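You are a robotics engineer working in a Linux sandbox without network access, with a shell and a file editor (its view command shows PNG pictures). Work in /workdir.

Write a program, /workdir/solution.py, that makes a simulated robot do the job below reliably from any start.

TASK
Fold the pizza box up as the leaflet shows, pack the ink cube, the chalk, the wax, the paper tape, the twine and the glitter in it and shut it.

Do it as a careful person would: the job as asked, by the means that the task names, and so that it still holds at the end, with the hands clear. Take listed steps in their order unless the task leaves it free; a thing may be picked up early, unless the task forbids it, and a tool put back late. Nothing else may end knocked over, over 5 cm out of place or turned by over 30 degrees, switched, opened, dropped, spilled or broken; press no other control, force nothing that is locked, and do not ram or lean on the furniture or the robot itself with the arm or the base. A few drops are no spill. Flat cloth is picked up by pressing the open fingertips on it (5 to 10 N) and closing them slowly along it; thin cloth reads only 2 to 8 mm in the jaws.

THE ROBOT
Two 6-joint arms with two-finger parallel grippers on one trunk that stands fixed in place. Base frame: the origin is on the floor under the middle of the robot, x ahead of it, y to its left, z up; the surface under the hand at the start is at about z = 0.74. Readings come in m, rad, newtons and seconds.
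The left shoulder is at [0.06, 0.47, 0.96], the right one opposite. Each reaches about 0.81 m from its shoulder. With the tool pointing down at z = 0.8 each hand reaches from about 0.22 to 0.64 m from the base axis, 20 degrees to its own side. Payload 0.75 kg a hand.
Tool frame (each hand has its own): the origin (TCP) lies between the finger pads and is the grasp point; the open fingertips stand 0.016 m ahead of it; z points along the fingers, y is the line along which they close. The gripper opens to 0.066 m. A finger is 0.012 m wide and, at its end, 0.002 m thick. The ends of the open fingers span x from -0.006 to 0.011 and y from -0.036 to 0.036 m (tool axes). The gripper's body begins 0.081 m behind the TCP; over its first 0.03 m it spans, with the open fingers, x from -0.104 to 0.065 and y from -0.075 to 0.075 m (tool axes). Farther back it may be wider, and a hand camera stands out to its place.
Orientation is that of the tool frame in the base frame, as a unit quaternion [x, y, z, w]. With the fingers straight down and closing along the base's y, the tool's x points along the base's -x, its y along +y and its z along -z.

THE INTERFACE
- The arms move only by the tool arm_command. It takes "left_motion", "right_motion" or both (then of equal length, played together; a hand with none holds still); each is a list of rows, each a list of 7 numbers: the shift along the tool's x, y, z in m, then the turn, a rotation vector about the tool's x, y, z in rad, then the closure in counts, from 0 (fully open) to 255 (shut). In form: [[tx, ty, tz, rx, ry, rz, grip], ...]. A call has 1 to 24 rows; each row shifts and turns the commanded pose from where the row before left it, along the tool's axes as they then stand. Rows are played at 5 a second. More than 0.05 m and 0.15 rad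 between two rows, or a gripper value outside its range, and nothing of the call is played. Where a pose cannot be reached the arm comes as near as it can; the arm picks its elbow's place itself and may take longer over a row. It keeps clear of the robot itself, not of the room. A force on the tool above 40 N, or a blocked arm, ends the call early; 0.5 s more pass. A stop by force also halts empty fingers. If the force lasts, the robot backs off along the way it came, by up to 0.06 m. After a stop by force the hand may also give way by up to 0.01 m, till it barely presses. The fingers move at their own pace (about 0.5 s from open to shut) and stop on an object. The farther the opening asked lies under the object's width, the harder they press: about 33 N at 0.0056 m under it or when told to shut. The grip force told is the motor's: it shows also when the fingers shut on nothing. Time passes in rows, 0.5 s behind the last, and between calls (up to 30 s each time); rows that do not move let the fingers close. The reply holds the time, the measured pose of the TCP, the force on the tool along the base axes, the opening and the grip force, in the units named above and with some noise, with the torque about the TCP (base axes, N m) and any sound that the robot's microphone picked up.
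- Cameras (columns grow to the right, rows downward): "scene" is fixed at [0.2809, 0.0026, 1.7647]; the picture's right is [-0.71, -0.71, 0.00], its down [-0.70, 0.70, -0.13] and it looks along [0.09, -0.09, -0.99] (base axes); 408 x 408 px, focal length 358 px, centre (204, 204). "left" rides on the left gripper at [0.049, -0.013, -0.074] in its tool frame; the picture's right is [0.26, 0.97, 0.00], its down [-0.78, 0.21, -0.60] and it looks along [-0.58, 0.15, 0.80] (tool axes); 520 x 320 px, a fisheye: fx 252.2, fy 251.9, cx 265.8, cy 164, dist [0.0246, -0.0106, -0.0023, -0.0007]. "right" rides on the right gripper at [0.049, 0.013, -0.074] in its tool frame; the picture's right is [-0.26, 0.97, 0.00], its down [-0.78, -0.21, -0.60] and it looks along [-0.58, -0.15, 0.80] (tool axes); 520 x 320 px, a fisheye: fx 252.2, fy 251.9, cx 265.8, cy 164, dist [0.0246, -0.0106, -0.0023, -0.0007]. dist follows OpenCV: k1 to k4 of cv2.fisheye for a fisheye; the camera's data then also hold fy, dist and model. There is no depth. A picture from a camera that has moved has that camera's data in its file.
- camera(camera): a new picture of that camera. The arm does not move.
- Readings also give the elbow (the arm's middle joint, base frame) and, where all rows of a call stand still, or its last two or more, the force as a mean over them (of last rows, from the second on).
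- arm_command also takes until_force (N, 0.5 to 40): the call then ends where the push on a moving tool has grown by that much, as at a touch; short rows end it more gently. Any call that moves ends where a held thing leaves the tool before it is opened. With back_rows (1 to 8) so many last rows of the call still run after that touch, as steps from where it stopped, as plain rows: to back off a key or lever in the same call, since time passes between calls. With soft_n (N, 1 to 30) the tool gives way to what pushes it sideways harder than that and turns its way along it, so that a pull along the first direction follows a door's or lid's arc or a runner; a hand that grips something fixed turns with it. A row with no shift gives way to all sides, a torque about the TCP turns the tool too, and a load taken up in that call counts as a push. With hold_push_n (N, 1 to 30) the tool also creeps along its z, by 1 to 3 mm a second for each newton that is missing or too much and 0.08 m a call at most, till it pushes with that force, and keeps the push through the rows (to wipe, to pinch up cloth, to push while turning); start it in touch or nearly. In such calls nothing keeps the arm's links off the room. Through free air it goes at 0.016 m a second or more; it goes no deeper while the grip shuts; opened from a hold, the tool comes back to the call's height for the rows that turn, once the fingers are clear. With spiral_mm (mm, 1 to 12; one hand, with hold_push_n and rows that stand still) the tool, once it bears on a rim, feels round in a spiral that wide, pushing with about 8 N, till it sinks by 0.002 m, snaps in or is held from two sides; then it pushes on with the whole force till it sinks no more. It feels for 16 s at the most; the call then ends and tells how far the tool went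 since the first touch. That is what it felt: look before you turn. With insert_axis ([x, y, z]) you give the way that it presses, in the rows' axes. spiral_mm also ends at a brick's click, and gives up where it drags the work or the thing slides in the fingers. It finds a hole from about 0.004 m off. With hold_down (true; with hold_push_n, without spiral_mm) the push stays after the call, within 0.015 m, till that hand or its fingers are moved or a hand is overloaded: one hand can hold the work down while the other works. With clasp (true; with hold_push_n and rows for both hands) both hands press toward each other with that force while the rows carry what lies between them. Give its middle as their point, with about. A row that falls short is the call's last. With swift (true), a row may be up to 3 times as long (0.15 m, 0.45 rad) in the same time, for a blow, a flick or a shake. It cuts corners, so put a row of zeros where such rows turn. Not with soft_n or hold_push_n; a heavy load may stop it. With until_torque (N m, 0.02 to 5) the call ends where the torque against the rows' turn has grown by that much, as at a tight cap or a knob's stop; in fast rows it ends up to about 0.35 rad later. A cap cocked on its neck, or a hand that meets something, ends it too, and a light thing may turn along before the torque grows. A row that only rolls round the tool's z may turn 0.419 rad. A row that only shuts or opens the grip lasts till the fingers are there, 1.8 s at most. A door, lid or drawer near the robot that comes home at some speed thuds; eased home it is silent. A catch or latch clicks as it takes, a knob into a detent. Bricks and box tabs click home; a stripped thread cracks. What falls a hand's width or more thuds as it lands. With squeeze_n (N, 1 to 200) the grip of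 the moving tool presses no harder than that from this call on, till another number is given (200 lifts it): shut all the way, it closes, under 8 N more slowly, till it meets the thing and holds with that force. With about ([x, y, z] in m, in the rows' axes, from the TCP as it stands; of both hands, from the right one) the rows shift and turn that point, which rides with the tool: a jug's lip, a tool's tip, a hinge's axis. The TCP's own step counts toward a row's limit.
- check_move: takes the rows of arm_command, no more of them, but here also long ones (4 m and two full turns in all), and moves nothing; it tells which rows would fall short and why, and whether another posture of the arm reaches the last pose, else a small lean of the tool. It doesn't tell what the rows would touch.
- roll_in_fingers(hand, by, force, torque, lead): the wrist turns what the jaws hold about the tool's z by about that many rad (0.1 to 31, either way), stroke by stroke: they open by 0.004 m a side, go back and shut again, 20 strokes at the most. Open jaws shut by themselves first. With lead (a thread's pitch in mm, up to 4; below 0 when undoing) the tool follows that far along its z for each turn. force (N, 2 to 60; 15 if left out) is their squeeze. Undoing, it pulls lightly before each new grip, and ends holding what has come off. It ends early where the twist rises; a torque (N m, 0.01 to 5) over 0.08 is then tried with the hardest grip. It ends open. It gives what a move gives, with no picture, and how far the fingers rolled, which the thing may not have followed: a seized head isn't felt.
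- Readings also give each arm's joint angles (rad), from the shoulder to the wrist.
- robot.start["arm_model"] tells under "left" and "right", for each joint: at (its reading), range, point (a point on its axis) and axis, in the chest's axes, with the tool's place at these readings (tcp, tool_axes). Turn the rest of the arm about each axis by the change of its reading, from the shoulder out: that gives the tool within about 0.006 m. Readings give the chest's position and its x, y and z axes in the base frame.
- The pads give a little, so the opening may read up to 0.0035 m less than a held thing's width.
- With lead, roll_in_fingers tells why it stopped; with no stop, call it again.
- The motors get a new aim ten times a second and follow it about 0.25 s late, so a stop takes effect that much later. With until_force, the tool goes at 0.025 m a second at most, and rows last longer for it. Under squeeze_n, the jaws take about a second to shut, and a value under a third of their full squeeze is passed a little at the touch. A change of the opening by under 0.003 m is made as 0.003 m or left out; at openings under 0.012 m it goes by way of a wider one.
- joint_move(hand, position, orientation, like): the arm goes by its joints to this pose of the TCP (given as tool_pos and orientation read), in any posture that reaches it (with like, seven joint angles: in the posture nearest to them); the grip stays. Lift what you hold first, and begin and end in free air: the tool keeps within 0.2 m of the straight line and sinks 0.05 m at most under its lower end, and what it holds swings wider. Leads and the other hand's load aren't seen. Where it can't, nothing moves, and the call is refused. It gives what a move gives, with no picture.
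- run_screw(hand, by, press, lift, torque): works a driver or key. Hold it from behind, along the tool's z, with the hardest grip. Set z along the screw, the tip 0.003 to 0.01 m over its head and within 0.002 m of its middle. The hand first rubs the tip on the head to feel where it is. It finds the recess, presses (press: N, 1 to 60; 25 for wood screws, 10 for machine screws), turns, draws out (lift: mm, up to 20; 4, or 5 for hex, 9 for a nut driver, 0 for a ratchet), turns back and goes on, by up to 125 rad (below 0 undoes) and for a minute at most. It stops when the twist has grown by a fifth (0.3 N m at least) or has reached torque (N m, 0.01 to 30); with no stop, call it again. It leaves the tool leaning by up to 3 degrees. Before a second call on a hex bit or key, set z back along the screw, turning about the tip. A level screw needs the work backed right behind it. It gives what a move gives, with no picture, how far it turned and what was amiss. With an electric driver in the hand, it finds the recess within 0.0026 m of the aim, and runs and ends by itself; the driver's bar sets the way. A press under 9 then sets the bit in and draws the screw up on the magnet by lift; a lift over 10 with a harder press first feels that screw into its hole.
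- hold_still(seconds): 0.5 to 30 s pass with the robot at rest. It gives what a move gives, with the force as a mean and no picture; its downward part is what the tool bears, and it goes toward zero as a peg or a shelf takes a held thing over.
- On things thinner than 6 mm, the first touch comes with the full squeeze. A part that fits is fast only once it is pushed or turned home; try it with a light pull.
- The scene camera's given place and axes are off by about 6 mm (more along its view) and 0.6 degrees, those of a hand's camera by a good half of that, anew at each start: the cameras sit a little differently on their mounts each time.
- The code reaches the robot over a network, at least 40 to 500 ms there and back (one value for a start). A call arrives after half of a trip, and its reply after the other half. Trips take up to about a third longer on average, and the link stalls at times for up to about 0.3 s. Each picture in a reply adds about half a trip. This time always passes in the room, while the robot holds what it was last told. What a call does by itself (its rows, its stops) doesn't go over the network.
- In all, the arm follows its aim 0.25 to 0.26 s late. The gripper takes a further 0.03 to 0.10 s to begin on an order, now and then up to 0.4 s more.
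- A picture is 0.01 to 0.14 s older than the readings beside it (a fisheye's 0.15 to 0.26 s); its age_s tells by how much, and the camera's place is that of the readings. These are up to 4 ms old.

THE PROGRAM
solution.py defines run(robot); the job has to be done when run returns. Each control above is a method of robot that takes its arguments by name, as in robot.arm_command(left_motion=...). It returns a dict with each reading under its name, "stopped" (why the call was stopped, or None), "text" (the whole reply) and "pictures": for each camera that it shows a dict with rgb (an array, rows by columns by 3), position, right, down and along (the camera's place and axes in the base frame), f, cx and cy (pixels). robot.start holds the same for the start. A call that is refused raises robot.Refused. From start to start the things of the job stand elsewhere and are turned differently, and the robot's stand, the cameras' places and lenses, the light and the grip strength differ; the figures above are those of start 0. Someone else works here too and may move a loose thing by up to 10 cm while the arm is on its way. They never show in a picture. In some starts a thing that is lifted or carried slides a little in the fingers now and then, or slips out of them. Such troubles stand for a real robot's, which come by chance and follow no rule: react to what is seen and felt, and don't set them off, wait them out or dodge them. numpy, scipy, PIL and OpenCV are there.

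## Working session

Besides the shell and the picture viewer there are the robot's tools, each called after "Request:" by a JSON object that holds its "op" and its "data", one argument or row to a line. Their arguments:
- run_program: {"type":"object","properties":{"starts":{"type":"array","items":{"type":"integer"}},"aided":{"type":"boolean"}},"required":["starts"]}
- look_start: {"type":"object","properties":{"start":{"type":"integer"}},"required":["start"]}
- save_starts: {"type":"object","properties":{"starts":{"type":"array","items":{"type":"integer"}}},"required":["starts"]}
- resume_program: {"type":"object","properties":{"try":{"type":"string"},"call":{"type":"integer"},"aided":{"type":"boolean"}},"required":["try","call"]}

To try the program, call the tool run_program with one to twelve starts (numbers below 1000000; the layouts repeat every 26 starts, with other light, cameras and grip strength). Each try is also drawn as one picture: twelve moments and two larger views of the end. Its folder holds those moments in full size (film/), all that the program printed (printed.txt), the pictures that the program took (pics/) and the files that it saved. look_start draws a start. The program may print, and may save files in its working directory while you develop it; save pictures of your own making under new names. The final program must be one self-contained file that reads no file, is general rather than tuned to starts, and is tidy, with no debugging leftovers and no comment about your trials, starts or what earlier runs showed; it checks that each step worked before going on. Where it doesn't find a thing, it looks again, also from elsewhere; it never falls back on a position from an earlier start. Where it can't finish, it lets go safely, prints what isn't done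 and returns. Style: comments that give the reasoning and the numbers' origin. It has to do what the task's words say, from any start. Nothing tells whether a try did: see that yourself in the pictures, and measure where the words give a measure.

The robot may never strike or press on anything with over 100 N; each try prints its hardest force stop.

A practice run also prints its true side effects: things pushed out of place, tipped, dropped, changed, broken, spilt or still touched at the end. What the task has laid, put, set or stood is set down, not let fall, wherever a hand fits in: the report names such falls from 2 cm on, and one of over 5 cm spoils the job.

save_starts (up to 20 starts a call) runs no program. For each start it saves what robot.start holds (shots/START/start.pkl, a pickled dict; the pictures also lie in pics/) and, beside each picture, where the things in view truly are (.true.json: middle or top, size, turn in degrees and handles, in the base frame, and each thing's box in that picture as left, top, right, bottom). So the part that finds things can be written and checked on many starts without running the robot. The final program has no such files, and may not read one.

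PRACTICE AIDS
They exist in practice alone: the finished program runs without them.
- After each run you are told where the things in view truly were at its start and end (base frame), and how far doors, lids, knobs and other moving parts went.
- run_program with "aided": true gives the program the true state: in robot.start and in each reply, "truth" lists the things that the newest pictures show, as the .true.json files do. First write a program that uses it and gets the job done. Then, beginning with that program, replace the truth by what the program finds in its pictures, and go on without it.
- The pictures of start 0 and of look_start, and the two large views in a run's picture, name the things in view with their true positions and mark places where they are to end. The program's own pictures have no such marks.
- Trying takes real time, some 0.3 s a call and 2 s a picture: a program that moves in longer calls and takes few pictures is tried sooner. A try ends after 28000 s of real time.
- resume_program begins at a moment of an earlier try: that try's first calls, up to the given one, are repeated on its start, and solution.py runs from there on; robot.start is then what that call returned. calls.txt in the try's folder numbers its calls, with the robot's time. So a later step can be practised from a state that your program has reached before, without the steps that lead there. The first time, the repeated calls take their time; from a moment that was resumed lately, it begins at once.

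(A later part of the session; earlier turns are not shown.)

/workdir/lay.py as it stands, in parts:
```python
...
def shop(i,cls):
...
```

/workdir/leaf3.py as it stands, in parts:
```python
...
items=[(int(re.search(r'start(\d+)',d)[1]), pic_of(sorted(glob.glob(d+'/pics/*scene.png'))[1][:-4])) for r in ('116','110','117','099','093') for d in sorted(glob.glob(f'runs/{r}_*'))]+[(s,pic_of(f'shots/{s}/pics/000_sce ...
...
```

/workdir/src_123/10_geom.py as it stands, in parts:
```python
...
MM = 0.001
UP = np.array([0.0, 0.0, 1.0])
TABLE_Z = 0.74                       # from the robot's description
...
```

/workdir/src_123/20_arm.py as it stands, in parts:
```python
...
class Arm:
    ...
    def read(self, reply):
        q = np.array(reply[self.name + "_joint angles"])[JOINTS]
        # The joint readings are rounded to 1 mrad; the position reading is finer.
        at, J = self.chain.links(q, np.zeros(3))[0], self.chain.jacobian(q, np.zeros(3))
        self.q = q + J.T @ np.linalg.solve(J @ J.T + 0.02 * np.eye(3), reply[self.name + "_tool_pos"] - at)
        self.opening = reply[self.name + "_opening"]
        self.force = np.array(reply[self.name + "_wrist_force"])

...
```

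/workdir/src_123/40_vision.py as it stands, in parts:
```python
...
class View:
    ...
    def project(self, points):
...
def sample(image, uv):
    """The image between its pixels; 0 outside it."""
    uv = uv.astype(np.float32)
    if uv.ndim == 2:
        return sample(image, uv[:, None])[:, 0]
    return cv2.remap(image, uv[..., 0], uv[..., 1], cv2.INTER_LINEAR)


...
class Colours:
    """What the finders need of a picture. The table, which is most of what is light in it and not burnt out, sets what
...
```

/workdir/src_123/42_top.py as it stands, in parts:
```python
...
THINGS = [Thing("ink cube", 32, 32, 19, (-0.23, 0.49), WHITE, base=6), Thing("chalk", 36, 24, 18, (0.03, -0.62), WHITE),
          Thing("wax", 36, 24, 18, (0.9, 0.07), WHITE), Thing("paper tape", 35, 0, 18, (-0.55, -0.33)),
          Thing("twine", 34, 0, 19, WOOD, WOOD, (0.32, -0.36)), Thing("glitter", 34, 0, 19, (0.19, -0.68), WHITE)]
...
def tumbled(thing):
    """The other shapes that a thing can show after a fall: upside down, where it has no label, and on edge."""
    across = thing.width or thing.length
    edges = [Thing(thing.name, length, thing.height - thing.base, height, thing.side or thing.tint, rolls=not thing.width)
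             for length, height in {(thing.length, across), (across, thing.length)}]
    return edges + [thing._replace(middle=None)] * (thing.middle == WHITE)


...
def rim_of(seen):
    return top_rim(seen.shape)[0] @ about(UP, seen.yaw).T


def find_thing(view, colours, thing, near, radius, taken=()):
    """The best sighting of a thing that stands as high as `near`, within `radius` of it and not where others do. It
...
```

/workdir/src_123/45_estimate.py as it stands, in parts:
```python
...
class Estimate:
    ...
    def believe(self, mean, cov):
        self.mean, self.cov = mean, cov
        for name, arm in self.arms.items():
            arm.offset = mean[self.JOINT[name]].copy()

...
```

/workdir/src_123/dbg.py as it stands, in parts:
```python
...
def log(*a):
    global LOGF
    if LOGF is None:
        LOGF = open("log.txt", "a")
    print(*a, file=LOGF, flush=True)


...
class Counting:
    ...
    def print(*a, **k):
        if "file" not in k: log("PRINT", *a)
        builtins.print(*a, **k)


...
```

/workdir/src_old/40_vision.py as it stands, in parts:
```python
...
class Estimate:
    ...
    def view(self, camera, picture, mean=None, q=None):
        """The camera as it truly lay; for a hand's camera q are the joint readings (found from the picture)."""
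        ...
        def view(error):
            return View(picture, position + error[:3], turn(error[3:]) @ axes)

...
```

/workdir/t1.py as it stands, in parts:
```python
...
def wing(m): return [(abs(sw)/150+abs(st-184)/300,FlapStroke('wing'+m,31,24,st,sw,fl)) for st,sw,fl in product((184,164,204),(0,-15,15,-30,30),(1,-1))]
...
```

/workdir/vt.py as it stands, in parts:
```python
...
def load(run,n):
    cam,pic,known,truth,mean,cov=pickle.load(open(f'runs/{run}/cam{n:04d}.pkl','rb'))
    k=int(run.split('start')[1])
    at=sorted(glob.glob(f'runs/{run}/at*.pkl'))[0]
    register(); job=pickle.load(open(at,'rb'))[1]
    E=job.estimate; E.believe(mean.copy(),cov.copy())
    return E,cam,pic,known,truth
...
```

View /workdir/v/c100.png

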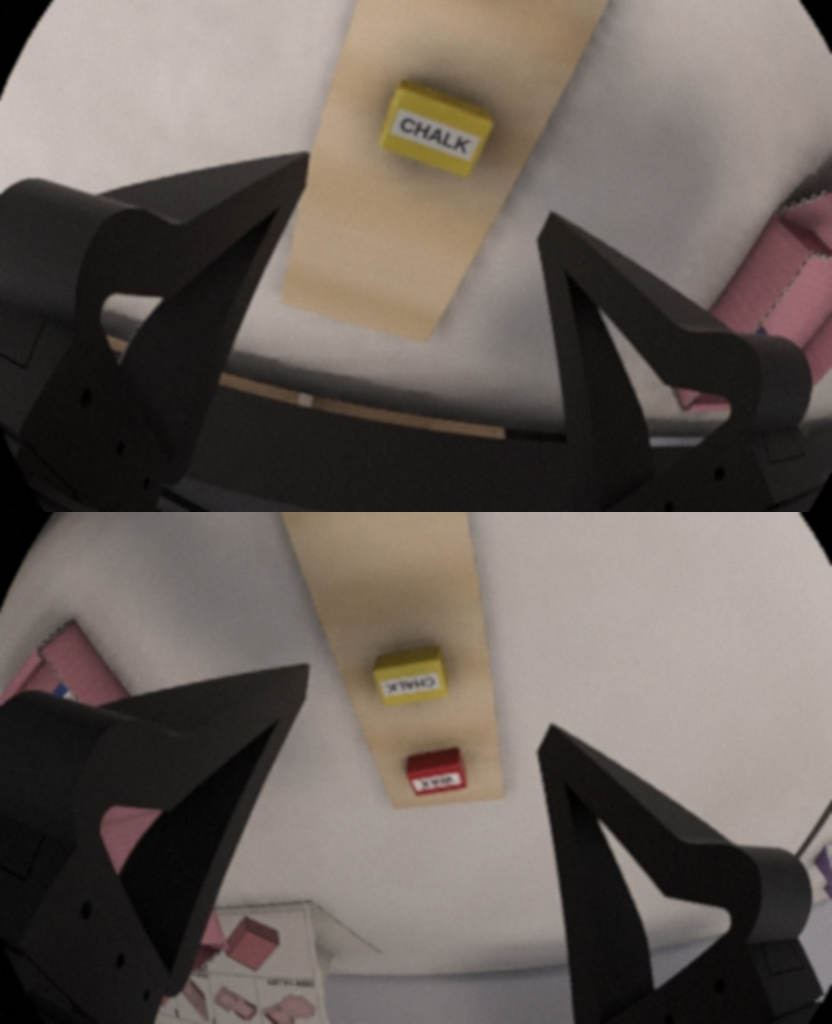

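```bash
cd /workdir; export OMP_NUM_THREADS=1 OPENBLAS_NUM_THREADS=1; sed -n 1,75p src/40_vision.py; cat > t42.py <<'P'
from lay import *
import sys
run=sys.argv[1]; nums=set(map(int,sys.argv[2:]))
W=shop(int(run.split('start')[1])%26,Job); E=W.estimate
casts={"left":[],"right":[],"scene":[]}
for f in sorted(glob.glob(f'runs/{run}/cam*.pkl')):
    cam,pic,known,truth,mean,cov=pickle.load(open(f,'rb'))
    C=Colours(pic,casts[cam])
    if int(f[-8:-4]) not in nums: continue
    E.believe(mean,cov); v=E.view(cam,pic)
    for t in THINGS:
        if t.name in truth:
            tr=truth[t.name]; near=np.array([*tr[:2],TABLE_Z+0.008])
            uv=v.project(np.array(tr[:3]))
            if not(20<uv[0]<500 and 10<uv[1]<300): continue
            out=[find_thing(v,C,s,near,0.03) for s in [t]+tumbled(t)]
            print(f[-8:-4],t.name,'tilt',tr[4],'yaw',tr[3],uv.round(),[(s.shape[1:4],round(float(s.score),2),(1000*(s.foot-near))[:2].round().tolist(),round(s.yaw)) for s in out])
            s=out[-1]; tint=np.log(C.rgb[..., ::2] / C.rgb[..., 1:2]); top=s.foot+UP*t.height*MM
            rim=rim_of(s._replace(shape=t))
            print('   rim',np.median(sample(tint,v.project(top+0.88*rim)),0).round(2).tolist(),'mid',sample(tint,v.project(top+0.2*rim[::4])).round(2).tolist())
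P
python3 t42.py 125_start100 504 507 509 511 513
```

```text
# ---------------------------------------------------------------- pictures

class View:
    """A camera's lens, place and axes (columns: right, down, along)."""

    def __init__(self, picture, position=None, axes=None):
        self.picture = picture
        self.position = np.array(picture["position"]) if position is None else position
        self.axes = np.array([picture[k] for k in ("right", "down", "along")]).T if axes is None else axes

    def project(self, points):
        c, d = self.picture, (points - self.position) @ self.axes
        x, y, z = d[..., 0], d[..., 1], d[..., 2]
        if c.get("model") != "fisheye":
            return np.stack([c["cx"] + c["f"] * x / z, c["cy"] + c["f"] * y / z], -1)
        r = np.hypot(x, y) + 1e-12
        t = np.arctan2(r, z)
        t2, k = np.minimum(t * t, 2.5), c["dist"]
        scale = t * (1 + t2 * (k[0] + t2 * (k[1] + t2 * (k[2] + t2 * k[3])))) / r
        return np.stack([c["cx"] + c["f"] * scale * x, c["cy"] + c["fy"] * scale * y], -1)

    def moved(self, x):
        """The view shifted by x[:3] and turned about itself by x[3:] (base axes)."""
        return View(self.picture, self.position + x[:3], turn(x[3:]) @ self.axes)


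def sample(image, uv):
    """The image between its pixels; 0 outside it."""
    uv = uv.astype(np.float32)
    if uv.ndim == 2:
        return sample(image, uv[:, None])[:, 0]
    return cv2.remap(image, uv[..., 0], uv[..., 1], cv2.INTER_LINEAR)


def disc(radius):
    return cv2.getStructuringElement(cv2.MORPH_ELLIPSE, (2 * radius + 1, 2 * radius + 1))


class Colours:
    """What the finders need of a picture. The table, which is most of what is light in it and not burnt out, sets what
    counts as grey. `casts` gathers that over one camera's pictures, since a board may fill a single one."""

    def __init__(self, picture, casts):
        rgb = cv2.GaussianBlur(picture["rgb"].astype(np.float32), (0, 0), 0.7) + 4
        self.light = rgb.mean(-1)
        white = np.percentile(self.light, 90)
        cast = rgb / rgb[..., 1:2]
        plain = (self.light > 0.5 * white) & (cast[..., 0] * cast[..., 2] < 1.25) & (rgb.max(-1) < 253)
        if plain.any():
            casts.append(np.median(cast[plain], 0))
        self.rgb = np.float32(rgb / (np.median(casts, 0) if casts else 1))
        burnt = rgb > 255
        self.rgb = np.where(burnt, np.maximum(self.rgb, self.rgb[..., 1:2]), self.rgb)
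        red, green, blue = self.rgb.transpose(2, 0, 1)
        # Pink card has more red and blue than green; table and wood do not. The ratio holds in light and shade, the
        # difference keeps a blurred edge in its place. The card reads 0.35, but only half of that with its red burnt out.
        pink = np.log(red * blue / green ** 2)
        self.pink = np.where(burnt[..., 0] & ~burnt[..., 1], np.maximum(pink, np.minimum(2 * pink, 0.35)), pink)
        self.chroma = red + blue - 2 * green
        self.warm = np.log(red / blue)
        # The robot is dark and has no colour. So are the flutes in a cut edge and the shadow under it, but they form a
        # narrow strip, whereas all narrow parts of the robot lie near broad ones.
        dark = np.uint8((self.light < 0.4 * white) & (np.ptp(self.rgb, axis=-1) < 22))
        narrow, broad = (cv2.morphologyEx(dark, cv2.MORPH_OPEN, disc(radius)) for radius in (3, 8))
        robot = narrow & cv2.dilate(broad, disc(20))
        self.free = np.float32(1 - cv2.dilate(robot, disc(3), borderValue=1))


Edges = namedtuple("Edges", "points panels uv normal")


def expected_edges(view, box, colours, names=NAMES):
    """Rim points of these panels at which pink gives way to something else for two pixels or more, and which the robot
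0504 ink cube tilt 0 yaw -85.0 [455. 215.] [((32, 32, 19), 0.0, [-34.0, -34.0], -12), ((32, 13, 32), 0.0, [-34.0, -34.0], -12), ((32, 32, 19), 0.0, [-34.0, -34.0], -12)]
   rim [0.05000000074505806, 0.009999999776482582] mid [[0.05000000074505806, 0.0], [0.03999999910593033, 0.009999999776482582], [0.019999999552965164, -0.019999999552965164], [0.05999999865889549, -0.0], [0.03999999910593033, -0.0], [0.009999999776482582, -0.0]]
0504 chalk tilt 0 yaw -93.0 [260.  88.] [((36, 24, 18), 0.98, [8.0, -4.0], 86), ((24, 18, 36), 0.84, [16.0, 3.0], 162), ((36, 18, 24), 0.97, [7.0, -3.0], 87), ((36, 24, 18), 0.98, [8.0, -4.0], 86)]
   rim [0.07999999821186066, -0.7099999785423279] mid [[-0.019999999552965164, 0.019999999552965164], [-0.009999999776482582, 0.03999999910593033], [-0.009999999776482582, 0.029999999329447746], [-0.009999999776482582, 0.029999999329447746], [-0.009999999776482582, 0.019999999552965164], [-0.009999999776482582, 0.019999999552965164]]
0507 ink cube tilt 0 yaw -85.0 [ 47. 107.] [((32, 32, 19), 0.22, [11.0, -4.0], 18), ((32, 13, 32), 0.35, [6.0, 19.0], 170), ((32, 32, 19), 0.22, [-17.0, -1.0], 26)]
   rim [0.28999999165534973, 0.09000000357627869] mid [[0.3499999940395355, 0.07000000029802322], [0.33000001311302185, 0.07000000029802322], [0.3199999928474426, 0.07000000029802322], [0.3499999940395355, 0.07999999821186066], [0.3400000035762787, 0.07999999821186066], [0.3400000035762787, 0.07000000029802322]]
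0507 chalk tilt 0 yaw -93.0 [260.  92.] [((36, 24, 18), 0.97, [8.0, -4.0], 87), ((24, 18, 36), 0.83, [-6.0, 5.0], 28), ((36, 18, 24), 0.97, [7.0, -3.0], 84), ((36, 24, 18), 0.97, [8.0, -4.0], 87)]
   rim [0.07999999821186066, -0.6700000166893005] mid [[-0.009999999776482582, 0.019999999552965164], [-0.009999999776482582, -0.0], [-0.0, -0.07999999821186066], [-0.009999999776482582, -0.029999999329447746], [-0.009999999776482582, 0.029999999329447746], [-0.0, 0.019999999552965164]]
0507 wax tilt 0 yaw -88.0 [276. 155.] [((36, 24, 18), 0.8, [9.0, -5.0], 94), ((24, 18, 36), 0.79, [-11.0, 6.0], 10), ((36, 18, 24), 0.81, [5.0, -3.0], 93), ((36, 24, 18), 0.87, [8.0, -5.0], 92)]
   rim [0.6700000166893005, -0.0] mid [[0.019999999552965164, 0.019999999552965164], [0.14000000059604645, 0.019999999552965164], [0.23999999463558197, 0.019999999552965164], [0.2199999988079071, 0.029999999329447746], [0.029999999329447746, 0.019999999552965164], [0.03999999910593033, 0.029999999329447746]]
0507 paper tape tilt 0 yaw 57.0 [ 39. 214.] [((35, 0, 18), 0.0, [-34.0, -34.0], 0), ((35, 18, 35), 0.0, [-34.0, -34.0], -12)]
   rim [-0.029999999329447746, 0.07999999821186066] mid [[0.09000000357627869, 0.12999999523162842], [0.10000000149011612, 0.15000000596046448], [0.03999999910593033, 0.10999999940395355], [-0.03999999910593033, 0.05000000074505806], [-0.03999999910593033, 0.03999999910593033], [0.05000000074505806, 0.10000000149011612]]
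0507 twine tilt 0 yaw 62.0 [ 26. 196.] [((34, 0, 19), 0.11, [6.0, -9.0], 0), ((34, 19, 34), 0.0, [-34.0, -34.0], -12)]
   rim [-0.009999999776482582, 0.07999999821186066] mid [[-0.019999999552965164, 0.07000000029802322], [-0.019999999552965164, 0.07000000029802322], [0.019999999552965164, 0.07000000029802322], [0.03999999910593033, 0.10999999940395355], [0.05000000074505806, 0.10000000149011612], [0.009999999776482582, 0.05999999865889549]]
0509 ink cube tilt 0 yaw -85.0 [ 51. 117.] [((32, 32, 19), 0.01, [21.0, -5.0], 20), ((32, 13, 32), 0.04, [23.0, -34.0], 9), ((32, 32, 19), 0.01, [21.0, -5.0], 20)]
   rim [-0.009999999776482582, 0.03999999910593033] mid [[-0.0, 0.05999999865889549], [-0.009999999776482582, 0.05000000074505806], [-0.019999999552965164, 0.07000000029802322], [-0.019999999552965164, 0.03999999910593033], [-0.019999999552965164, 0.07999999821186066], [-0.009999999776482582, 0.10999999940395355]]
0509 chalk tilt 0 yaw -93.0 [255. 108.] [((36, 24, 18), 0.96, [9.0, -5.0], 87), ((24, 18, 36), 0.82, [-6.0, -6.0], 171), ((36, 18, 24), 0.96, [7.0, -2.0], 84), ((36, 24, 18), 0.96, [8.0, -4.0], 86)]
   rim [0.09000000357627869, -0.6700000166893005] mid [[0.0, -0.0], [0.009999999776482582, -0.03999999910593033], [0.019999999552965164, -0.14000000059604645], [0.009999999776482582, -0.07999999821186066], [0.009999999776482582, 0.0], [0.009999999776482582, -0.0]]
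0509 wax tilt 0 yaw -88.0 [271. 165.] [((36, 24, 18), 0.75, [10.0, -5.0], 93), ((24, 18, 36), 0.79, [-11.0, 6.0], 93), ((36, 18, 24), 0.8, [4.0, -3.0], 88), ((36, 24, 18), 0.87, [8.0, -5.0], 92)]
   rim [0.6399999856948853, -0.0] mid [[0.05999999865889549, 0.03999999910593033], [0.20000000298023224, 0.029999999329447746], [0.25, 0.019999999552965164], [0.25, 0.019999999552965164], [0.05000000074505806, 0.019999999552965164], [0.029999999329447746, 0.019999999552965164]]
0509 paper tape tilt 0 yaw 57.0 [ 42. 216.] [((35, 0, 18), 0.0, [-34.0, -34.0], 0), ((35, 18, 35), 0.0, [-34.0, -34.0], -12)]
   rim [-0.019999999552965164, 0.07000000029802322] mid [[0.009999999776482582, 0.10000000149011612], [-0.009999999776482582, 0.09000000357627869], [-0.05000000074505806, 0.05999999865889549], [-0.03999999910593033, 0.05000000074505806], [-0.029999999329447746, 0.03999999910593033], [-0.019999999552965164, 0.07000000029802322]]
0509 twine tilt 0 yaw 62.0 [ 29. 199.] [((34, 0, 19), 0.03, [15.0, 18.0], 0), ((34, 19, 34), 0.0, [-34.0, -34.0], -12)]
   rim [-0.009999999776482582, 0.07999999821186066] mid [[0.009999999776482582, 0.07999999821186066], [0.0, 0.09000000357627869], [-0.029999999329447746, 0.07999999821186066], [-0.05000000074505806, 0.05000000074505806], [-0.05999999865889549, 0.05999999865889549], [-0.019999999552965164, 0.07999999821186066]]
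0511 chalk tilt 0 yaw -93.0 [257.  88.] [((36, 24, 18), 0.95, [9.0, -5.0], 87), ((24, 18, 36), 0.9, [-30.0, -2.0], 82), ((36, 18, 24), 0.94, [3.0, -4.0], 87), ((36, 24, 18), 0.96, [8.0, -4.0], 86)]
   rim [0.09000000357627869, -0.6000000238418579] mid [[0.0, 0.0], [0.009999999776482582, -0.03999999910593033], [0.019999999552965164, -0.12999999523162842], [0.019999999552965164, -0.09000000357627869], [0.0, 0.009999999776482582], [0.0, 0.0]]
0511 wax tilt 0 yaw -88.0 [245. 140.] [((36, 24, 18), 0.4, [11.0, -5.0], 86), ((24, 18, 36), 0.58, [-34.0, -0.0], 112), ((36, 18, 24), 0.65, [-17.0, -5.0], 99), ((36, 24, 18), 0.66, [-6.0, -5.0], 94)]
   rim [0.699999988079071, -0.09000000357627869] mid [[0.9900000095367432, 0.009999999776482582], [0.9599999785423279, -0.09000000357627869], [0.9800000190734863, -0.10000000149011612], [0.949999988079071, -0.10000000149011612], [0.9700000286102295, -0.0], [0.9900000095367432, 0.029999999329447746]]
0513 chalk tilt 0 yaw -93.0 [264. 125.] [((36, 24, 18), 0.98, [8.0, -4.0], 86), ((24, 18, 36), 0.84, [2.0, 1.0], 3), ((36, 18, 24), 0.97, [9.0, -5.0], 86), ((36, 24, 18), 0.98, [8.0, -4.0], 86)]
   rim [0.07000000029802322, -0.6499999761581421] mid [[-0.019999999552965164, 0.019999999552965164], [-0.019999999552965164, 0.029999999329447746], [-0.009999999776482582, 0.009999999776482582], [-0.009999999776482582, 0.009999999776482582], [-0.019999999552965164, 0.019999999552965164], [-0.019999999552965164, 0.019999999552965164]]
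0513 wax tilt 0 yaw -88.0 [248. 219.] [((36, 24, 18), 0.98, [9.0, -5.0], 92), ((24, 18, 36), 0.81, [-6.0, 1.0], 12), ((36, 18, 24), 0.98, [6.0, -6.0], 92), ((36, 24, 18), 0.98, [9.0, -5.0], 92)]
   rim [0.7400000095367432, 0.019999999552965164] mid [[-0.0, 0.019999999552965164], [0.009999999776482582, 0.009999999776482582], [0.029999999329447746, -0.0], [0.019999999552965164, -0.009999999776482582], [0.0, 0.0], [0.009999999776482582, 0.009999999776482582]]
```

```bash
cd /workdir; python3 - <<'P'
import re,glob,collections
n=0; bad=collections.defaultdict(list)
for f in sorted(glob.glob('runs/*/log.txt')):
    r=int(f.split('/')[1].split('_')[0])
    if r<90: continue
    for l in open(f):
        if ' survey ' in l:
            n+=1
            for m in re.finditer(r'(ink c|chalk|wax|paper|twine|glitt):([\d.]+)/(\d+)',l):
                if int(m.group(3))>25: bad[f.split('/')[1]].append((l.split()[0],m.group(1),m.group(2),m.group(3)))
print(n)
for k,v in bad.items(): print(k,v[:6],len(v))
P
ls shots | wc -l; cat lay.py; grep -n survey runs/125_start100/log.txt | cut -c1-220 | head
```

```text
264
090_start19 [('[26]', 'twine', '0.79', '94'), ('[164]', 'twine', '0.79', '94')] 2
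090_start3 [('[562]', 'ink c', '1.11', '143'), ('[562]', 'chalk', '1.14', '143'), ('[562]', 'wax', '1.12', '144'), ('[562]', 'paper', '1.13', '145'), ('[562]', 'twine', '1.07', '146'), ('[562]', 'glitt', '1.01', '145')] 30
092_start13 [('[229]', 'twine', '0.92', '85'), ('[491]', 'twine', '0.92', '85')] 2
099_start45 [('[4]', 'chalk', '0.77', '515'), ('[26]', 'chalk', '0.78', '528'), ('[160]', 'chalk', '0.80', '530'), ('[350]', 'chalk', '0.80', '532'), ('[431]', 'chalk', '0.79', '529')] 5
099_start49 [('[531]', 'wax', '0.00', '105')] 1
099_start51 [('[4]', 'twine', '0.84', '60')] 1
102_start45 [('[352]', 'chalk', '0.77', '529')] 1
117_start1039 [('[6]', 'glitt', '0.99', '36'), ('[30]', 'glitt', '0.98', '38'), ('[251]', 'glitt', '0.98', '40'), ('[300]', 'glitt', '0.98', '40')] 4
117_start1068 [('[6]', 'chalk', '0.81', '34'), ('[6]', 'wax', '0.80', '298'), ('[6]', 'twine', '0.87', '528'), ('[30]', 'chalk', '0.80', '38'), ('[30]', 'wax', '0.80', '289'), ('[30]', 'twine', '0.90', '539')] 8
117_start57 [('[6]', 'twine', '0.85', '108'), ('[6]', 'glitt', '0.99', '27'), ('[30]', 'twine', '0.85', '110'), ('[263]', 'wax', '0.76', '470'), ('[263]', 'twine', '0.86', '55'), ('[270]', 'wax', '0.76', '468')] 7
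117_start65 [('[3]', 'chalk', '0.71', '652'), ('[24]', 'chalk', '0.72', '647')] 2
119_start76 [('[24]', 'chalk', '0.84', '552')] 1
119_start85 [('[3]', 'chalk', '0.77', '503'), ('[24]', 'chalk', '0.75', '489'), ('[368]', 'chalk', '0.76', '487'), ('[516]', 'wax', '0.36', '89')] 4
122_start83 [('[1041]', 'twine', '0.76', '173'), ('[1083]', 'glitt', '0.64', '54')] 2
125_start100 [('[24]', 'glitt', '0.89', '517'), ('[407]', 'glitt', '0.92', '520'), ('[457]', 'glitt', '0.91', '519'), ('[524]', 'glitt', '0.91', '519'), ('[539]', 'glitt', '0.90', '519'), ('[570]', 'glitt', '0.91', '519')] 8
125_start102 [('[3]', 'twine', '0.84', '86'), ('[24]', 'twine', '0.84', '87'), ('[118]', 'twine', '0.84', '85'), ('[330]', 'twine', '0.84', '85')] 4
125_start98 [('[3]', 'chalk', '0.79', '618'), ('[24]', 'chalk', '0.80', '621'), ('[112]', 'chalk', '0.79', '619')] 3
128
import json,glob,pickle,time,sys,numpy as np
exec(''.join(open(f).read() for f in sorted(glob.glob('/workdir/src/[0-9]*.py'))+['/workdir/src/dbg.py']))
def layout(i):
    T={}
    for f in glob.glob(f'/workdir/shots/{i}/**/*.true.json',recursive=True):
        j=json.load(open(f)); j=j if isinstance(j,list) else j.get('things',j)
        for t in j: T[t['name']]=t
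    b=T['pizza box']
    box=Box(np.array([*b['centre'][:2],0.7415]),about(UP,wrap(b['yaw']+90)),{n:0 for n in CREASES})
    return box,T,pickle.load(open(f'/workdir/shots/{i}/start.pkl','rb'))
class Dummy:
    def __init__(s,start): s.start=start
def shop(i,cls):
    box,T,s=layout(i)
    W=cls(Dummy(s)); E=W.estimate
    E.mean[E.POSE]=[*box.origin[:2],np.radians(box.yaw)]
    for trio in (THINGS[:3],THINGS[3:]):
        c=np.array([T[t.name]['centre'] for t in trio]); d=max((a-b for a in c for b in c),key=np.linalg.norm)
        tb=[t for k,t in T.items() if k.endswith('board') and np.linalg.norm(np.array(t['centre'])-c.mean(0))<0.05]
        mid,yaw=(np.array(tb[0]['centre']),tb[0]['yaw']+90) if tb else (c.mean(0),bearing(d))
        W.boards.append(np.array([*mid[:2],0.748])+rectangle(0.24,0.085)@about(UP,yaw).T)
        for t in trio: W.loose[t]=Sighting(1,np.array([*T[t.name]["centre"][:2],0.748]),T[t.name]["yaw"],t)
    pic=s['pictures']['scene']; C=Colours(pic,[]); v=View(pic)
    move,*_=find_box(v,C,box,[-2,0,2]); v=v.moved(np.array([-move[0],-move[1],0,0,0,0]))
    W.leaflet=find_leaflet(v,C,box_outlines(box)+W.boards)
    return W
def why(arm, aims, obstacles):
    postures, room = arm.solve(aims)
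    own = np.array([hand_points(aim) for aim in aims]); x, z = own[..., 0], own[..., 2]
    return "room %.0f plate %.0f table %.0f"%(room*1000, 1000*np.maximum(x - PLATE_X, z - PLATE_Z).min(), 1000*(z[:, -len(BODY_POINTS):].min() - TABLE_Z)), [round(1000*min(hand_gap(a,p) for a in aims)) for p in [PLATE_EDGE]+[o.points for o in obstacles]]

# old checkpoints hold things with other fields; offline tools use a cast per run and camera
_CASTS={}
def casts_for(run,cam):
    if run not in _CASTS:
        _CASTS[run]={"left":[],"right":[],"scene":[]}
        for f in sorted(glob.glob(f'/workdir/runs/{run}/cam*.pkl'))[::3]:
            c,pic=pickle.load(open(f,'rb'))[:2]; Colours(pic,_CASTS[run][c])
    return list(_CASTS[run][cam])
3:[3] survey [344.  57. -14.] 0.98 [2.3 2.6 0.1] boards 2 leaflet [[678.0, -352.0], [620.0, 118.0]] ink c:0.91/2 chalk:0.94/3 wax:0.79/2 paper:0.61/1 twine:0.91/3 glitt:0.90/3 5.5s
16:[24] survey [346.  50. -14.] 0.97 [ 4.  -4.5  0. ] boards 2 leaflet [[676.0, -337.0], [621.0, 110.0]] ink c:0.90/7 chalk:0.94/5 wax:0.80/8 paper:0.66/8 twine:0.91/7 glitt:0.89/517 6.9s
373:[407] survey [271.  50.   5.] 0.93 [ 6.7 -5.   0.2] boards 2 leaflet [[678.0, -337.0], [623.0, 110.0]] ink c:0.91/6 chalk:0.94/5 wax:0.77/8 paper:0.60/7 twine:0.90/8 glitt:0.92/520 8.9s
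418:[457] survey [341.  20.   5.] 0.94 [ 6.8 -4.3 -0.6] boards 2 leaflet [[677.0, -340.0], [622.0, 111.0]] ink c:0.89/7 chalk:0.94/5 wax:0.80/8 paper:0.57/8 twine:0.90/9 glitt:0.91/519 8.2s
479:[524] survey [324.   6.   4.] 0.88 [ 7.4 -4.9 -0.7] boards 2 leaflet [[680.0, -359.0], [623.0, 110.0]] ink c:1.12/9 chalk:0.94/5 wax:0.78/9 paper:0.58/8 twine:0.90/9 glitt:0.91/519 6.1s
495:[539] survey [324.   6.   4.] 0.93 [ 7.3 -4.7 -0.7] boards 2 leaflet [[680.0, -359.0], [623.0, 111.0]] ink c:1.12/9 chalk:0.94/5 wax:0.79/8 paper:0.59/8 twine:0.91/9 glitt:0.90/519 6.8s
520:[570] survey [325.   7.   5.] 0.93 [ 7.5 -4.5 -0.5] boards 2 leaflet [[681.0, -361.0], [623.0, 111.0]] ink c:1.12/9 chalk:0.94/5 wax:0.80/7 paper:0.57/8 twine:0.90/9 glitt:0.91/519 8.7s
539:[587] survey [324.   7.   4.] 0.93 [ 7.1 -4.2 -0.7] boards 2 leaflet [[678.0, -337.0], [623.0, 111.0]] ink c:1.12/8 chalk:0.94/5 wax:0.80/9 paper:0.57/8 twine:0.90/9 glitt:0.90/519 8.1s
563:[612] survey [324.   7.   4.] 0.93 [ 7.4 -4.1 -0.6] boards 2 leaflet [[681.0, -361.0], [623.0, 111.0]] ink c:1.12/8 chalk:0.94/5 wax:0.79/9 paper:0.56/8 twine:0.90/9 glitt:0.90/519 8.4s
```

```bash
cd /workdir; cat src/50_hands.py src/20_arm.py
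```

```text
# ---------------------------------------------------------------- moving

def line(start, end, step=0.03):
    """Aims on the straight way from one aim to another, the last included."""
    rotation = turn_of(end.R @ start.R.T)
    count = int(max(np.linalg.norm(end.p - start.p) / step, np.linalg.norm(rotation) / 0.12)) + 1
    return [Aim(start.p + (end.p - start.p) * s, turn(rotation * s) @ start.R,
                start.width + (end.width - start.width) * s, end.push) for s in np.arange(1, count + 1) / count]


def swing(arm, start, end):
    """Aims on the way that turns each joint evenly from one aim to another."""
    (a, b), _ = arm.chain.solve(np.array([start.p, end.p]), np.array([start.R, end.R]))
    count = int(np.abs(b - a).max() / 0.11) + 1
    places, axes, _, _ = arm.chain.links(np.linspace(a, b, count + 1)[1:])
    return [Aim(p, R, end.width) for p, R in zip(places, axes)]


def raised(aim, height):
    return Aim(aim.p + UP * height, aim.R, aim.width)


def backed(aim, distance):
    return Aim(aim.p - aim.R[:, 2] * distance, aim.R, aim.width)


def staying(push):
    """The aim of a hand that stays where it is and only changes its push."""
    return Aim(None, None, None, push)


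def through(aims, step=0.03):
    """Aims on the straight ways from each of these aims to the next."""
    return [aim for start, end in zip(aims, aims[1:]) for aim in line(start, end, step)]


class Hands:
    """Both arms and the robot that moves them."""

    def __init__(self, robot):
        self.robot = robot
        self.arms = {name: Arm(name, robot.start) for name in ("left", "right")}
        self.left, self.right = self.arms["left"], self.arms["right"]
        self.heard = ""

    def other(self, arm):
        return self.right if arm is self.left else self.left

    def take(self, reply):
        for arm in self.arms.values():
            arm.read(reply)
        self.heard += reply.get("heard") or ""
        return reply

    def jump(self, arm, aim):
        """Go to an aim in free air by the robot's own planner. This also sets the command to a known pose."""
        arm.restart(arm.solve([aim])[0][0] - arm.offset)
        at, axes, _, _ = arm.chain.links(arm.command, np.zeros(3))
        try:
            self.take(self.robot.joint_move(hand=arm.name, position=at.tolist(),
                                            orientation=Rotation.from_matrix(axes).as_quat().tolist(),
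                                            like=np.insert(arm.command, 2, 0.0).tolist()))
        except self.robot.Refused as why:
            arm.restart(arm.q)
            raise FellShort(why) from None
        arm.in_step = True

    def follow(self, paths, rest=0, **options):
        """Play a list of aims for one or both arms together, one a row, then `rest` rows that stand still."""
        commands = {arm: arm.commands(aims) for arm, aims in paths.items()}
        rows = []
        for i in range(max(map(len, commands.values())) + rest):
            due = {arm: c[min(i, len(c) - 1)] for arm, c in commands.items()}
            sizes = [np.linalg.norm(arm.step(q), axis=1) / [0.045, 0.135] for arm, (q, _) in due.items()]
            for left in range(int(np.max(sizes)) + 1, 0, -1):
                rows.append({arm: (arm.row(arm.command + (q - arm.command) / left, width), arm.command) for arm, (q, width) in due.items()})
        for i in range(0, len(rows), 24):
            motions = {arm.name + "_motion": [row[arm][0] for row in rows[i:i + 24]] for arm in paths}
            reply = self.take(self.robot.arm_command(**motions, **options))
            if reply["stopped"]:
                self.start_anew()
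                raise (Slipped if "left the tool" in reply["stopped"] else Failed)(reply["stopped"].split(";")[0])
            short = re.search(r"(\w+ hand) out of reach.*?row (\d+)", reply["text"])
            if short:                                # that row was the last one played
                for arm, (_, command) in rows[i + int(short[2]) - 1].items():
                    arm.set_out(arm.now)
                    arm.command, arm.in_step = command, False
                raise FellShort(f"the {short[1]} fell short")

    def start_anew(self):
        """After a stop the robot has dropped both commands, and goes on from about where the hands are."""
        for arm in self.arms.values():
            arm.restart(arm.q)

    def rub(self, paths, rest=0, **options):
        """Play aims along which card may come between the pads and leave them again. The robot takes that for a slip
        and ends the call, so the calls are kept short."""
        count = max(map(len, paths.values()))
        for i in range(0, count, 4):
            with suppress(Slipped):
                self.follow({arm: aims[i:i + 4] for arm, aims in paths.items()}, rest * (i + 4 >= count), **options)

    def move(self, arm, *aims, step=0.03, **options):
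        """Go straight from aim to aim."""
        self.follow({arm: through([arm.goal, *aims], step)}, **options)

    def wait(self, seconds):
        self.take(self.robot.hold_still(seconds=seconds))

    def picture(self, camera):
        return self.robot.camera(camera=camera)["pictures"][camera]


# ---------------------------------------------------------------- arms

TIP = np.array([3.5, 0.0, 16.0]) * MM    # middle of the fingertips' edge in the tool frame
OPEN = 0.066
JOINTS = [0, 1, 3, 4, 5, 6]              # the third of the seven readings is a joint that does not exist
# The servo stops short of its aim by its friction and hangs below it by the arm's weight. Both were fitted to steps
# in free air: rad, and rad for each N m of weight, with three masses (kg) at the elbow, the wrist and the gripper.
MASSES = np.array([0.6, 0.8, 1.0])
FRICTION = np.array([2.4, 2.5, 4.0, 3.4, 4.0, 3.3]) * 1e-3
FRICTION_BY_WEIGHT = np.array([0.0, 1.2, 0.8, 0.0, 0.0, 0.0]) * 1e-3
SAG_BY_WEIGHT = np.array([0.0, 2.1, 1.65, 0.0, 0.0, 0.0]) * 1e-3
STIFFNESS = np.array([74.0, 265.0, 285.0, 51.0, 130.0, 15.0])   # N m/rad, from pushes on the table
LAG = 0.067                              # m; from about 0.075 m behind its command an arm counts as blocked

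# Where the middle of the fingertips is to be, the tool's axes, the opening, and the force (N) to push with there.
Aim = namedtuple("Aim", "p R width push", defaults=[None])


class Chain:
    """Kinematics of one arm, from the model that the robot gives: a turret, two links and a ball wrist."""

    def __init__(self, model, chest, chest_axes):
        frame = np.array(chest_axes).T
        self.low, self.high = np.array(model["range"])[JOINTS].T + [[0.12], [-0.12]]     # pushes need some of the range
        self.low[4] = 0.2                                          # a straight wrist would spin
        self.points = np.array(model["point"])[JOINTS] @ frame.T + chest
        self.axes = np.array([frame @ unit(a) for a in np.array(model["axis"])[JOINTS]])
        self.tcp = frame @ model["tcp"] + chest
        self.tool = frame @ Rotation.from_matrix(np.array(model["tool_axes"]).T).as_matrix()
        self.tcp, self.tool, self.points, self.axes = self.links(-np.array(model["at"])[JOINTS], np.zeros(3))
        self.shoulder, elbow, wrist = self.points[[1, 2, 4]]
        self.wrist_in_tool = self.tool.T @ (wrist - self.tcp) - TIP
        self.down = -np.sign(self.axes[0, 2]) * self.axes[0]
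        self.ahead = np.cross(self.down, self.axes[1])
        # The two links as complex numbers in the arm's plane: real part outward, imaginary part downward.
        plane = self.ahead + 1j * self.down
        self.upper, self.fore = (elbow - self.shoulder) @ plane, (wrist - elbow) @ plane
        self.span = abs(self.upper) + abs(self.fore) - 0.008       # the robot will not stretch the arm fully

    def links(self, q, point=TIP):
        """For joint angles (..., 6): a point of the tool, the tool's axes, and each joint's point and axis."""
        R, t, points, axes = np.broadcast_to(np.eye(3), q.shape[:-1] + (3, 3)), 0.0, [], []
        for i in range(6):
            points.append(R @ self.points[i] + t)
            axes.append(R @ self.axes[i])
            R = R @ turns(self.axes[i], q[..., i])
            t = points[i] - R @ self.points[i]
        tool = R @ self.tool
        return R @ self.tcp + t + tool @ point, tool, np.stack(points, -2), np.stack(axes, -2)

    def jacobian(self, q, point=TIP):
        p, _, points, axes = self.links(q, point)
        return np.cross(axes, p - points).T

    def give(self, q, push):
        """How far the soft joints yield when the fingertips push with a force, or with as much of it as they may."""
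        if push is None:
            return np.zeros(6)
        J = self.jacobian(q)
        most = LAG / np.maximum(0.6, np.linalg.norm(J, axis=0))
        return np.clip(J.T @ push / STIFFNESS, -most, most)

    def lag(self, p, push):
        """How far the turret, by far the softest joint, would let the fingertips at p fall behind under a push."""
        lever = p - self.shoulder
        return np.abs(np.cross(lever, push)[..., 2]) / STIFFNESS[0] * np.maximum(0.6, np.linalg.norm(lever[..., :2], axis=-1))

    def weight(self, q):
        """The torque of the arm's own weight on each joint."""
        p, R, points, axes = self.links(q)
        masses = np.array([points[2], points[4], p - 0.14 * R[:, 2]])
        carried = np.arange(6) < np.array([[2], [4], [6]])
        return -9.8 * MASSES @ (np.cross(axes, masses[:, None] - points)[..., 2] * carried)

    def solve(self, p, R):
        """Joint angles, elbow up and wrist bent down, for poses of the fingertips; and the room (m; 1 rad counts as
        0.1 m) that is left to the arm's reach, its joint limits and the straight wrist."""
        wrist = p + R @ self.wrist_in_tool - self.shoulder
        ahead, aside = wrist @ self.ahead, wrist @ np.cross(self.axes[0], self.ahead)
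        target = np.hypot(ahead, aside) + 1j * (wrist @ self.down)
        a, b = abs(self.upper), abs(self.fore)
        bend = np.arccos(np.clip((abs(target) ** 2 - a * a - b * b) / (2 * a * b), -1, 1))
        q1, q3 = np.arctan2(aside, ahead), bend - np.angle(self.fore / self.upper)
        q2 = np.angle(target / (self.upper + self.fore * np.exp(1j * q3)))
        arm = turns(self.axes[0], q1) @ turns(self.axes[1], q2 + q3)
        basis = np.array([np.cross(self.axes[4], self.axes[3]), self.axes[4], self.axes[3]])
        M = basis @ np.swapaxes(arm, -1, -2) @ R @ self.tool.T @ basis.T
        q = np.stack([q1, q2, q3, np.arctan2(M[..., 1, 2], M[..., 0, 2]), np.arccos(np.clip(M[..., 2, 2], -1, 1)),
                      np.arctan2(M[..., 2, 1], -M[..., 2, 0]) * np.sign(self.axes[5] @ self.axes[3])], -1)
        return q, np.minimum(self.span - abs(target), 0.1 * np.minimum(q - self.low, self.high - q).min(-1))


class Arm:
    """One arm. Poses are those of the fingertips, as they truly lie."""

    def __init__(self, name, start):
        self.name = name
        self.side, self.mark = (1, "+") if name == "left" else (-1, "-")
        self.chain = Chain(start["arm_model"][name], start["chest position"], start["chest axes"])
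        self.offset = np.zeros(6)              # true joint angles minus their readings
        self.width = OPEN
        self.read(start)
        self.restart(self.q)

    def restart(self, q):
        self.wanted = q.copy()                 # the readings that the last aim asks for
        self.way = np.zeros(6)                 # which way each joint last moved
        self.command = self.drive(None)        # joint angles of the pose that the robot was last told
        self.in_step = False                   # whether those are known exactly

    def set_out(self, aim):
        """Take the next aim as a step from this one, so that the friction is made up for in that direction."""
        self.wanted, self.way = self.solve([aim])[0][0] - self.offset, np.zeros(6)

    def drive(self, push):
        """The command that holds the wanted angles against weight and friction and pushes with a force."""
        weight = self.chain.weight(self.wanted)
        command = self.wanted - SAG_BY_WEIGHT * weight + self.way * (FRICTION + FRICTION_BY_WEIGHT * np.abs(weight))
        return command + self.chain.give(self.wanted, push)

    def read(self, reply):
        q = np.array(reply[self.name + "_joint angles"])[JOINTS]
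        # The joint readings are rounded to 1 mrad; the position reading is finer.
        at, J = self.chain.links(q, np.zeros(3))[0], self.chain.jacobian(q, np.zeros(3))
        self.q = q + J.T @ np.linalg.solve(J @ J.T + 0.02 * np.eye(3), reply[self.name + "_tool_pos"] - at)
        self.opening = reply[self.name + "_opening"]
        self.force = np.array(reply[self.name + "_wrist_force"])

    @property
    def now(self):
        return Aim(*self.chain.links(self.q + self.offset)[:2], self.opening)

    @property
    def goal(self):
        return Aim(*self.chain.links(self.wanted + self.offset)[:2], self.width)

    def solve(self, aims):
        """Joint angles for a list of aims and the least room that they leave."""
        q, room = self.chain.solve(np.array([a.p for a in aims]), np.array([a.R for a in aims]))
        flips = len(q) > 1 and np.abs(np.diff(q, axis=0)).max() > 3.0       # a joint would pass its stop
        return q, -1.0 if flips else room.min()

    def risen(self, aim, height):
        """An aim that much higher, drawn in and with the wrist turned as far as it takes to leave the arm some room."""
        chain, up = self.chain, raised(aim, max(0, height))
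        wrist = up.p + up.R @ chain.wrist_in_tool - chain.shoulder
        up = up._replace(p=up.p - unit(wrist) * max(0, np.linalg.norm(wrist) - chain.span + 0.004))
        q = np.unwrap(self.solve([aim, up])[0], axis=0)[1]
        return Aim(*chain.links(np.clip(q, chain.low + 0.04, chain.high - 0.04))[:2], aim.width)

    def run_on(self, aim):
        """Where the hand gets to if what it pushes against gives way."""
        q = self.solve([aim])[0][0]
        return Aim(*self.chain.links(q + self.chain.give(q, aim.push))[:2], aim.width)

    def commands(self, aims):
        """Joint commands and openings that make the soft joints follow the aims and push as they ask. The fingers
        obey about one row sooner than the arm, so they are told one row later."""
        if aims[0].p is None:                  # stay, and only change the push
            return [(self.drive(aim.push), self.width) for aim in aims]
        postures, room = self.solve(aims)
        if room < -0.007:
            raise Failed(f"the {self.name} hand cannot reach {np.round(aims[-1].p, 3)}")
        there, out = self.wanted, []
        for q, aim in zip(postures, aims):
            self.wanted = q - self.offset
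            moves = np.abs(self.wanted - there) > 0.001
            self.way = np.where(moves, np.sign(self.wanted - there), self.way)
            there = np.where(moves, self.wanted, there)
            out.append((self.drive(aim.push), self.width))
            self.width = aim.width
        return out if out[-1][1] == self.width else out + [(out[-1][0], self.width)]

    def step(self, command):
        """The shift and turn, in the tool's axes, from the last command to this one."""
        p, R, _, _ = self.chain.links(np.array([self.command, command]), np.zeros(3))
        return R[0].T @ (p[1] - p[0]), turn_of(R[0].T @ R[1])

    def row(self, command, width):
        shift, rotation = self.step(command)
        self.command = command
        return [*map(float, shift), *map(float, rotation), int(round(255 * np.clip(1 - width / OPEN, 0, 1)))]
```

```bash
cd /workdir; python3 - <<'P'
import re,glob
# wing strokes: finger lag at the end of stand_up and outcome
rows=[]
for f in sorted(glob.glob('runs/*/log.txt')):
    r=int(f.split('/')[1].split('_')[0])
    if r<110: continue
    L=open(f).read().split('\n'); cur=None
    for i,l in enumerate(L):
        m=re.search(r'plan (wing[+-]|flap|side[+-]) (left|right) [\d.]+ st=(\S+) sw=(\S+) flip=(\S+).*?(\[.*?\])',l)
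        if m: cur=dict(run=f.split('/')[1],name=m.group(1),st=m.group(3),sw=m.group(4),flip=m.group(5),pose=m.group(6),su=[],bf=[])
        if cur and (m:=re.search(r'(stand_up|bend_flap) [lr] \[(.*?)\] lag \[(.*?)\]',l)):
            k=cur['name'].replace('wing','w').replace('side','s')
            a=re.search(re.escape(k)+r'=(-?\d+)',l.split('|')[1])
            cur['su' if m.group(1)=='stand_up' else 'bf'].append(([int(float(x)) for x in m.group(2).split()],[int(float(x)) for x in m.group(3).split()],a and int(a.group(1))))
        if cur and cur['bf'] and ' look ' in l:
            rows.append(cur); cur=None
import collections
for name in ('wing','flap','side'):
    R=[r for r in rows if r['name'].startswith(name)]
    print(name,len(R),'lag z at end of stand_up:',sorted(collections.Counter(r['su'][-1][1][2] for r in R if r['su']).items()))
    for r in R:
        end=r['bf'][-1][2]
        if end is not None and end<{'wing':88,'flap':55,'side':75}[name] or r['su'][-1][1][2]>5:
            print('  ',r['run'],r['name'],r['st'],r['sw'],r['flip'],r['pose'],'first lag',r['su'][0][1][2],'su',r['su'][-1],'bf',r['bf'][0],'end',end)
P
```

```text
wing 74 lag z at end of stand_up: [(-5, 1), (-4, 2), (-3, 5), (-2, 6), (-1, 11), (0, 6), (1, 3), (2, 8), (3, 4), (4, 6), (5, 3), (6, 3), (7, 4), (8, 2), (9, 5), (10, 3), (12, 1), (14, 1)]
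   110_start52 wing+ 184 -30 1 [285. -62.   5.] first lag 2 su ([174, 59, 33], [-14, -17, 10], 91) bf ([174, 44, 14], [-14, -9, -4], 166) end 96
   110_start58 wing- 164 0 1 [296. -28.  -3.] first lag 1 su ([165, -71, 28], [1, 5, 6], 70) bf ([162, -49, 15], [-2, 3, 0], 155) end 97
   110_start58 wing+ 184 -30 1 [297. -26.  -3.] first lag 2 su ([177, 59, 29], [-11, -17, 7], 96) bf ([179, 48, 15], [-10, -6, -2], 162) end 99
   110_start59 wing+ 184 -30 1 [280. -42.  -3.] first lag 0 su ([145, 24, 36], [-44, -52, 14], 58) bf ([170, 45, 6], [-18, -8, -11], 58) end 58
   117_start1039 wing- 164 30 -1 [302.  40.  -2.] first lag 2 su ([167, -69, 29], [-2, 7, 7], 73) bf ([164, -51, 15], [-4, 2, -1], 157) end 96
   117_start65 wing- 184 30 -1 [278.  34.   4.] first lag 2 su ([189, -73, 30], [1, 3, 7], 66) bf ([185, -50, 17], [-4, 4, 0], 156) end 96
   117_start66 wing+ 164 0 -1 [316.   7.   7.] first lag 0 su ([149, 58, 30], [-15, -18, 8], 95) bf ([147, 42, 8], [-17, -10, -7], 172) end 99
   117_start67 wing+ 164 -30 1 [280. -62.  -1.] first lag 4 su ([148, 53, 35], [-20, -23, 12], 105) bf ([149, 46, 9], [-19, -7, -8], 51) end 51
   117_start70 wing- 164 0 1 [284. -77.  -1.] first lag 1 su ([164, -70, 27], [0, 6, 6], 70) bf ([163, -49, 15], [-1, 3, 0], 154) end 96
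   119_start66 wing- 164 30 -1 [328.  35.  -2.] first lag 1 su ([170, -76, 28], [2, 1, 6], 56) bf ([161, -47, 16], [-7, 7, -1], 156) end 94
   119_start85 wing+ 184 -30 1 [288. -37.  -2.] first lag -1 su ([165, 47, 33], [-24, -29, 10], 118) bf ([168, 43, 6], [-20, -10, -11], 61) end 61
   125_start102 wing+ 164 0 1 [281.   3.   2.] first lag 2 su ([147, 51, 31], [-17, -25, 9], 109) bf ([151, 45, 9], [-12, -7, -7], 58) end 58
   125_start94 wing+ 164 -30 1 [283. -54.   1.] first lag 5 su ([167, 72, 31], [-1, -4, 9], 67) bf ([160, 50, 17], [-9, -4, 0], 155) end 99
   125_start95 wing+ 164 0 1 [284.  27.   2.] first lag 5 su ([161, 66, 30], [-3, -10, 9], 80) bf ([152, 43, 14], [-12, -9, -1], 51) end 51
   125_start95 wing+ 164 0 -1 [282.  25.   1.] first lag 7 su ([154, 58, 29], [-10, -18, 7], 93) bf ([152, 43, 14], [-12, -9, -1], 54) end 54
   125_start95 wing+ 164 -15 1 [280.  23.   1.] first lag 7 su ([161, 59, 30], [-8, -16, 9], 88) bf ([156, 44, 15], [-13, -9, -2], 56) end 56
   125_start95 wing+ 164 -15 -1 [280.  23.   1.] first lag 8 su ([161, 59, 31], [-8, -17, 10], 91) bf ([157, 45, 15], [-12, -8, -2], 58) end 58
   125_start95 wing+ 184 -30 1 [279.  22.   1.] first lag 7 su ([179, 61, 31], [-10, -16, 9], 91) bf ([174, 45, 15], [-14, -9, -2], 59) end 59
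   125_start95 wing+ 184 0 -1 [279.  23.   1.] first lag 8 su ([182, 72, 30], [-2, -5, 8], 70) bf ([171, 43, 14], [-13, -9, -2], 59) end 59
flap 33 lag z at end of stand_up: [(-4, 2), (-3, 1), (-1, 1), (0, 3), (1, 7), (2, 8), (3, 6), (4, 2), (5, 2), (6, 1)]
   110_start55 flap 0 30 1 [277. -40.  -7.] first lag 3 su ([233, 6, 29], [2, 2, 6], 56) bf ([220, 9, 29], [-5, 4, 3], 109) end 65
   117_start1068 flap 25 -30 -1 [277.  59.  -1.] first lag 0 su ([203, -3, 19], [-27, -23, -4], 5) bf ([201, 3, 18], [-24, -18, -8], 5) end 5
side 66 lag z at end of stand_up: [(-2, 2), (-1, 2), (0, 6), (1, 4), (2, 7), (3, 2), (4, 14), (5, 14), (6, 8), (7, 4), (8, 3)]
   110_start52 side- 0 0 1 [355. -16.  -4.] first lag 1 su ([2, -79, 33], [2, 5, 7], 66) bf ([0, -53, 28], [0, 5, 2], 134) end 85
   110_start52 side+ 0 0 -1 [355. -13.  -3.] first lag 1 su ([-1, 75, 32], [-1, -8, 6], 72) bf ([-2, 51, 27], [-2, -6, 2], 135) end 85
   117_start1039 side- -25 0 1 [320.  25.  -1.] first lag 1 su ([-26, -79, 32], [-1, 5, 6], 66) bf ([-28, -56, 27], [-2, 2, 2], 129) end 84
   117_start1068 side- 0 0 1 [354.  35.  -7.] first lag 1 su ([0, -79, 33], [0, 5, 7], 66) bf ([-2, -53, 28], [-2, 4, 3], 131) end 83
   117_start57 side- 0 0 -1 [367. -46.  32.] first lag 1 su ([0, -68, 33], [0, 16, 6], 83) bf ([0, -51, 26], [0, 6, 1], 136) end 84
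   117_start65 side+ 0 0 1 [375.  13.  35.] first lag 1 su ([0, 80, 32], [0, -4, 6], 62) bf ([0, 53, 27], [0, -4, 2], 131) end 83
   117_start65 side- 0 15 -1 [377.   9.  34.] first lag 2 su ([6, -69, 34], [1, 15, 8], 84) bf ([4, -52, 27], [-1, 7, 1], 137) end 86
   119_start66 side- 0 0 -1 [352.  59.   0.] first lag 2 su ([-1, -79, 34], [-1, 5, 8], 66) bf ([-3, -52, 28], [-3, 6, 2], 134) end 83
   125_start102 side- 0 0 -1 [314.  24.  -5.] first lag 3 su ([-2, -80, 33], [-2, 4, 6], 61) bf ([-3, -55, 28], [-3, 2, 2], 129) end 83
   125_start103 side+ 0 0 1 [350. -35.  15.] first lag 1 su ([2, 80, 32], [2, -4, 6], 64) bf ([1, 55, 26], [1, -2, 0], 133) end 87
   125_start105 side+ 0 0 1 [377.  51.  18.] first lag 1 su ([1, 81, 33], [1, -2, 6], 61) bf ([0, 54, 29], [0, -4, 3], 130) end 83
   125_start89 side- 0 0 1 [342.  34.  -8.] first lag 1 su ([2, -78, 33], [2, 6, 7], 67) bf ([0, -54, 27], [1, 3, 2], 131) end 84
   125_start91 side- 0 15 -1 [382.   3.  35.] first lag 2 su ([6, -73, 35], [1, 11, 8], 77) bf ([4, -51, 28], [-1, 8, 2], 137) end 87
   125_start95 side- 0 0 1 [376.   2.   1.] first lag 1 su ([1, -77, 33], [1, 7, 7], 71) bf ([-1, -54, 27], [-1, 3, 1], 133) end 83
   125_start98 side+ 0 0 1 [306.  16.  -2.] first lag 1 su ([1, 80, 32], [1, -4, 6], 65) bf ([0, 55, 28], [0, -2, 3], 129) end 83
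```

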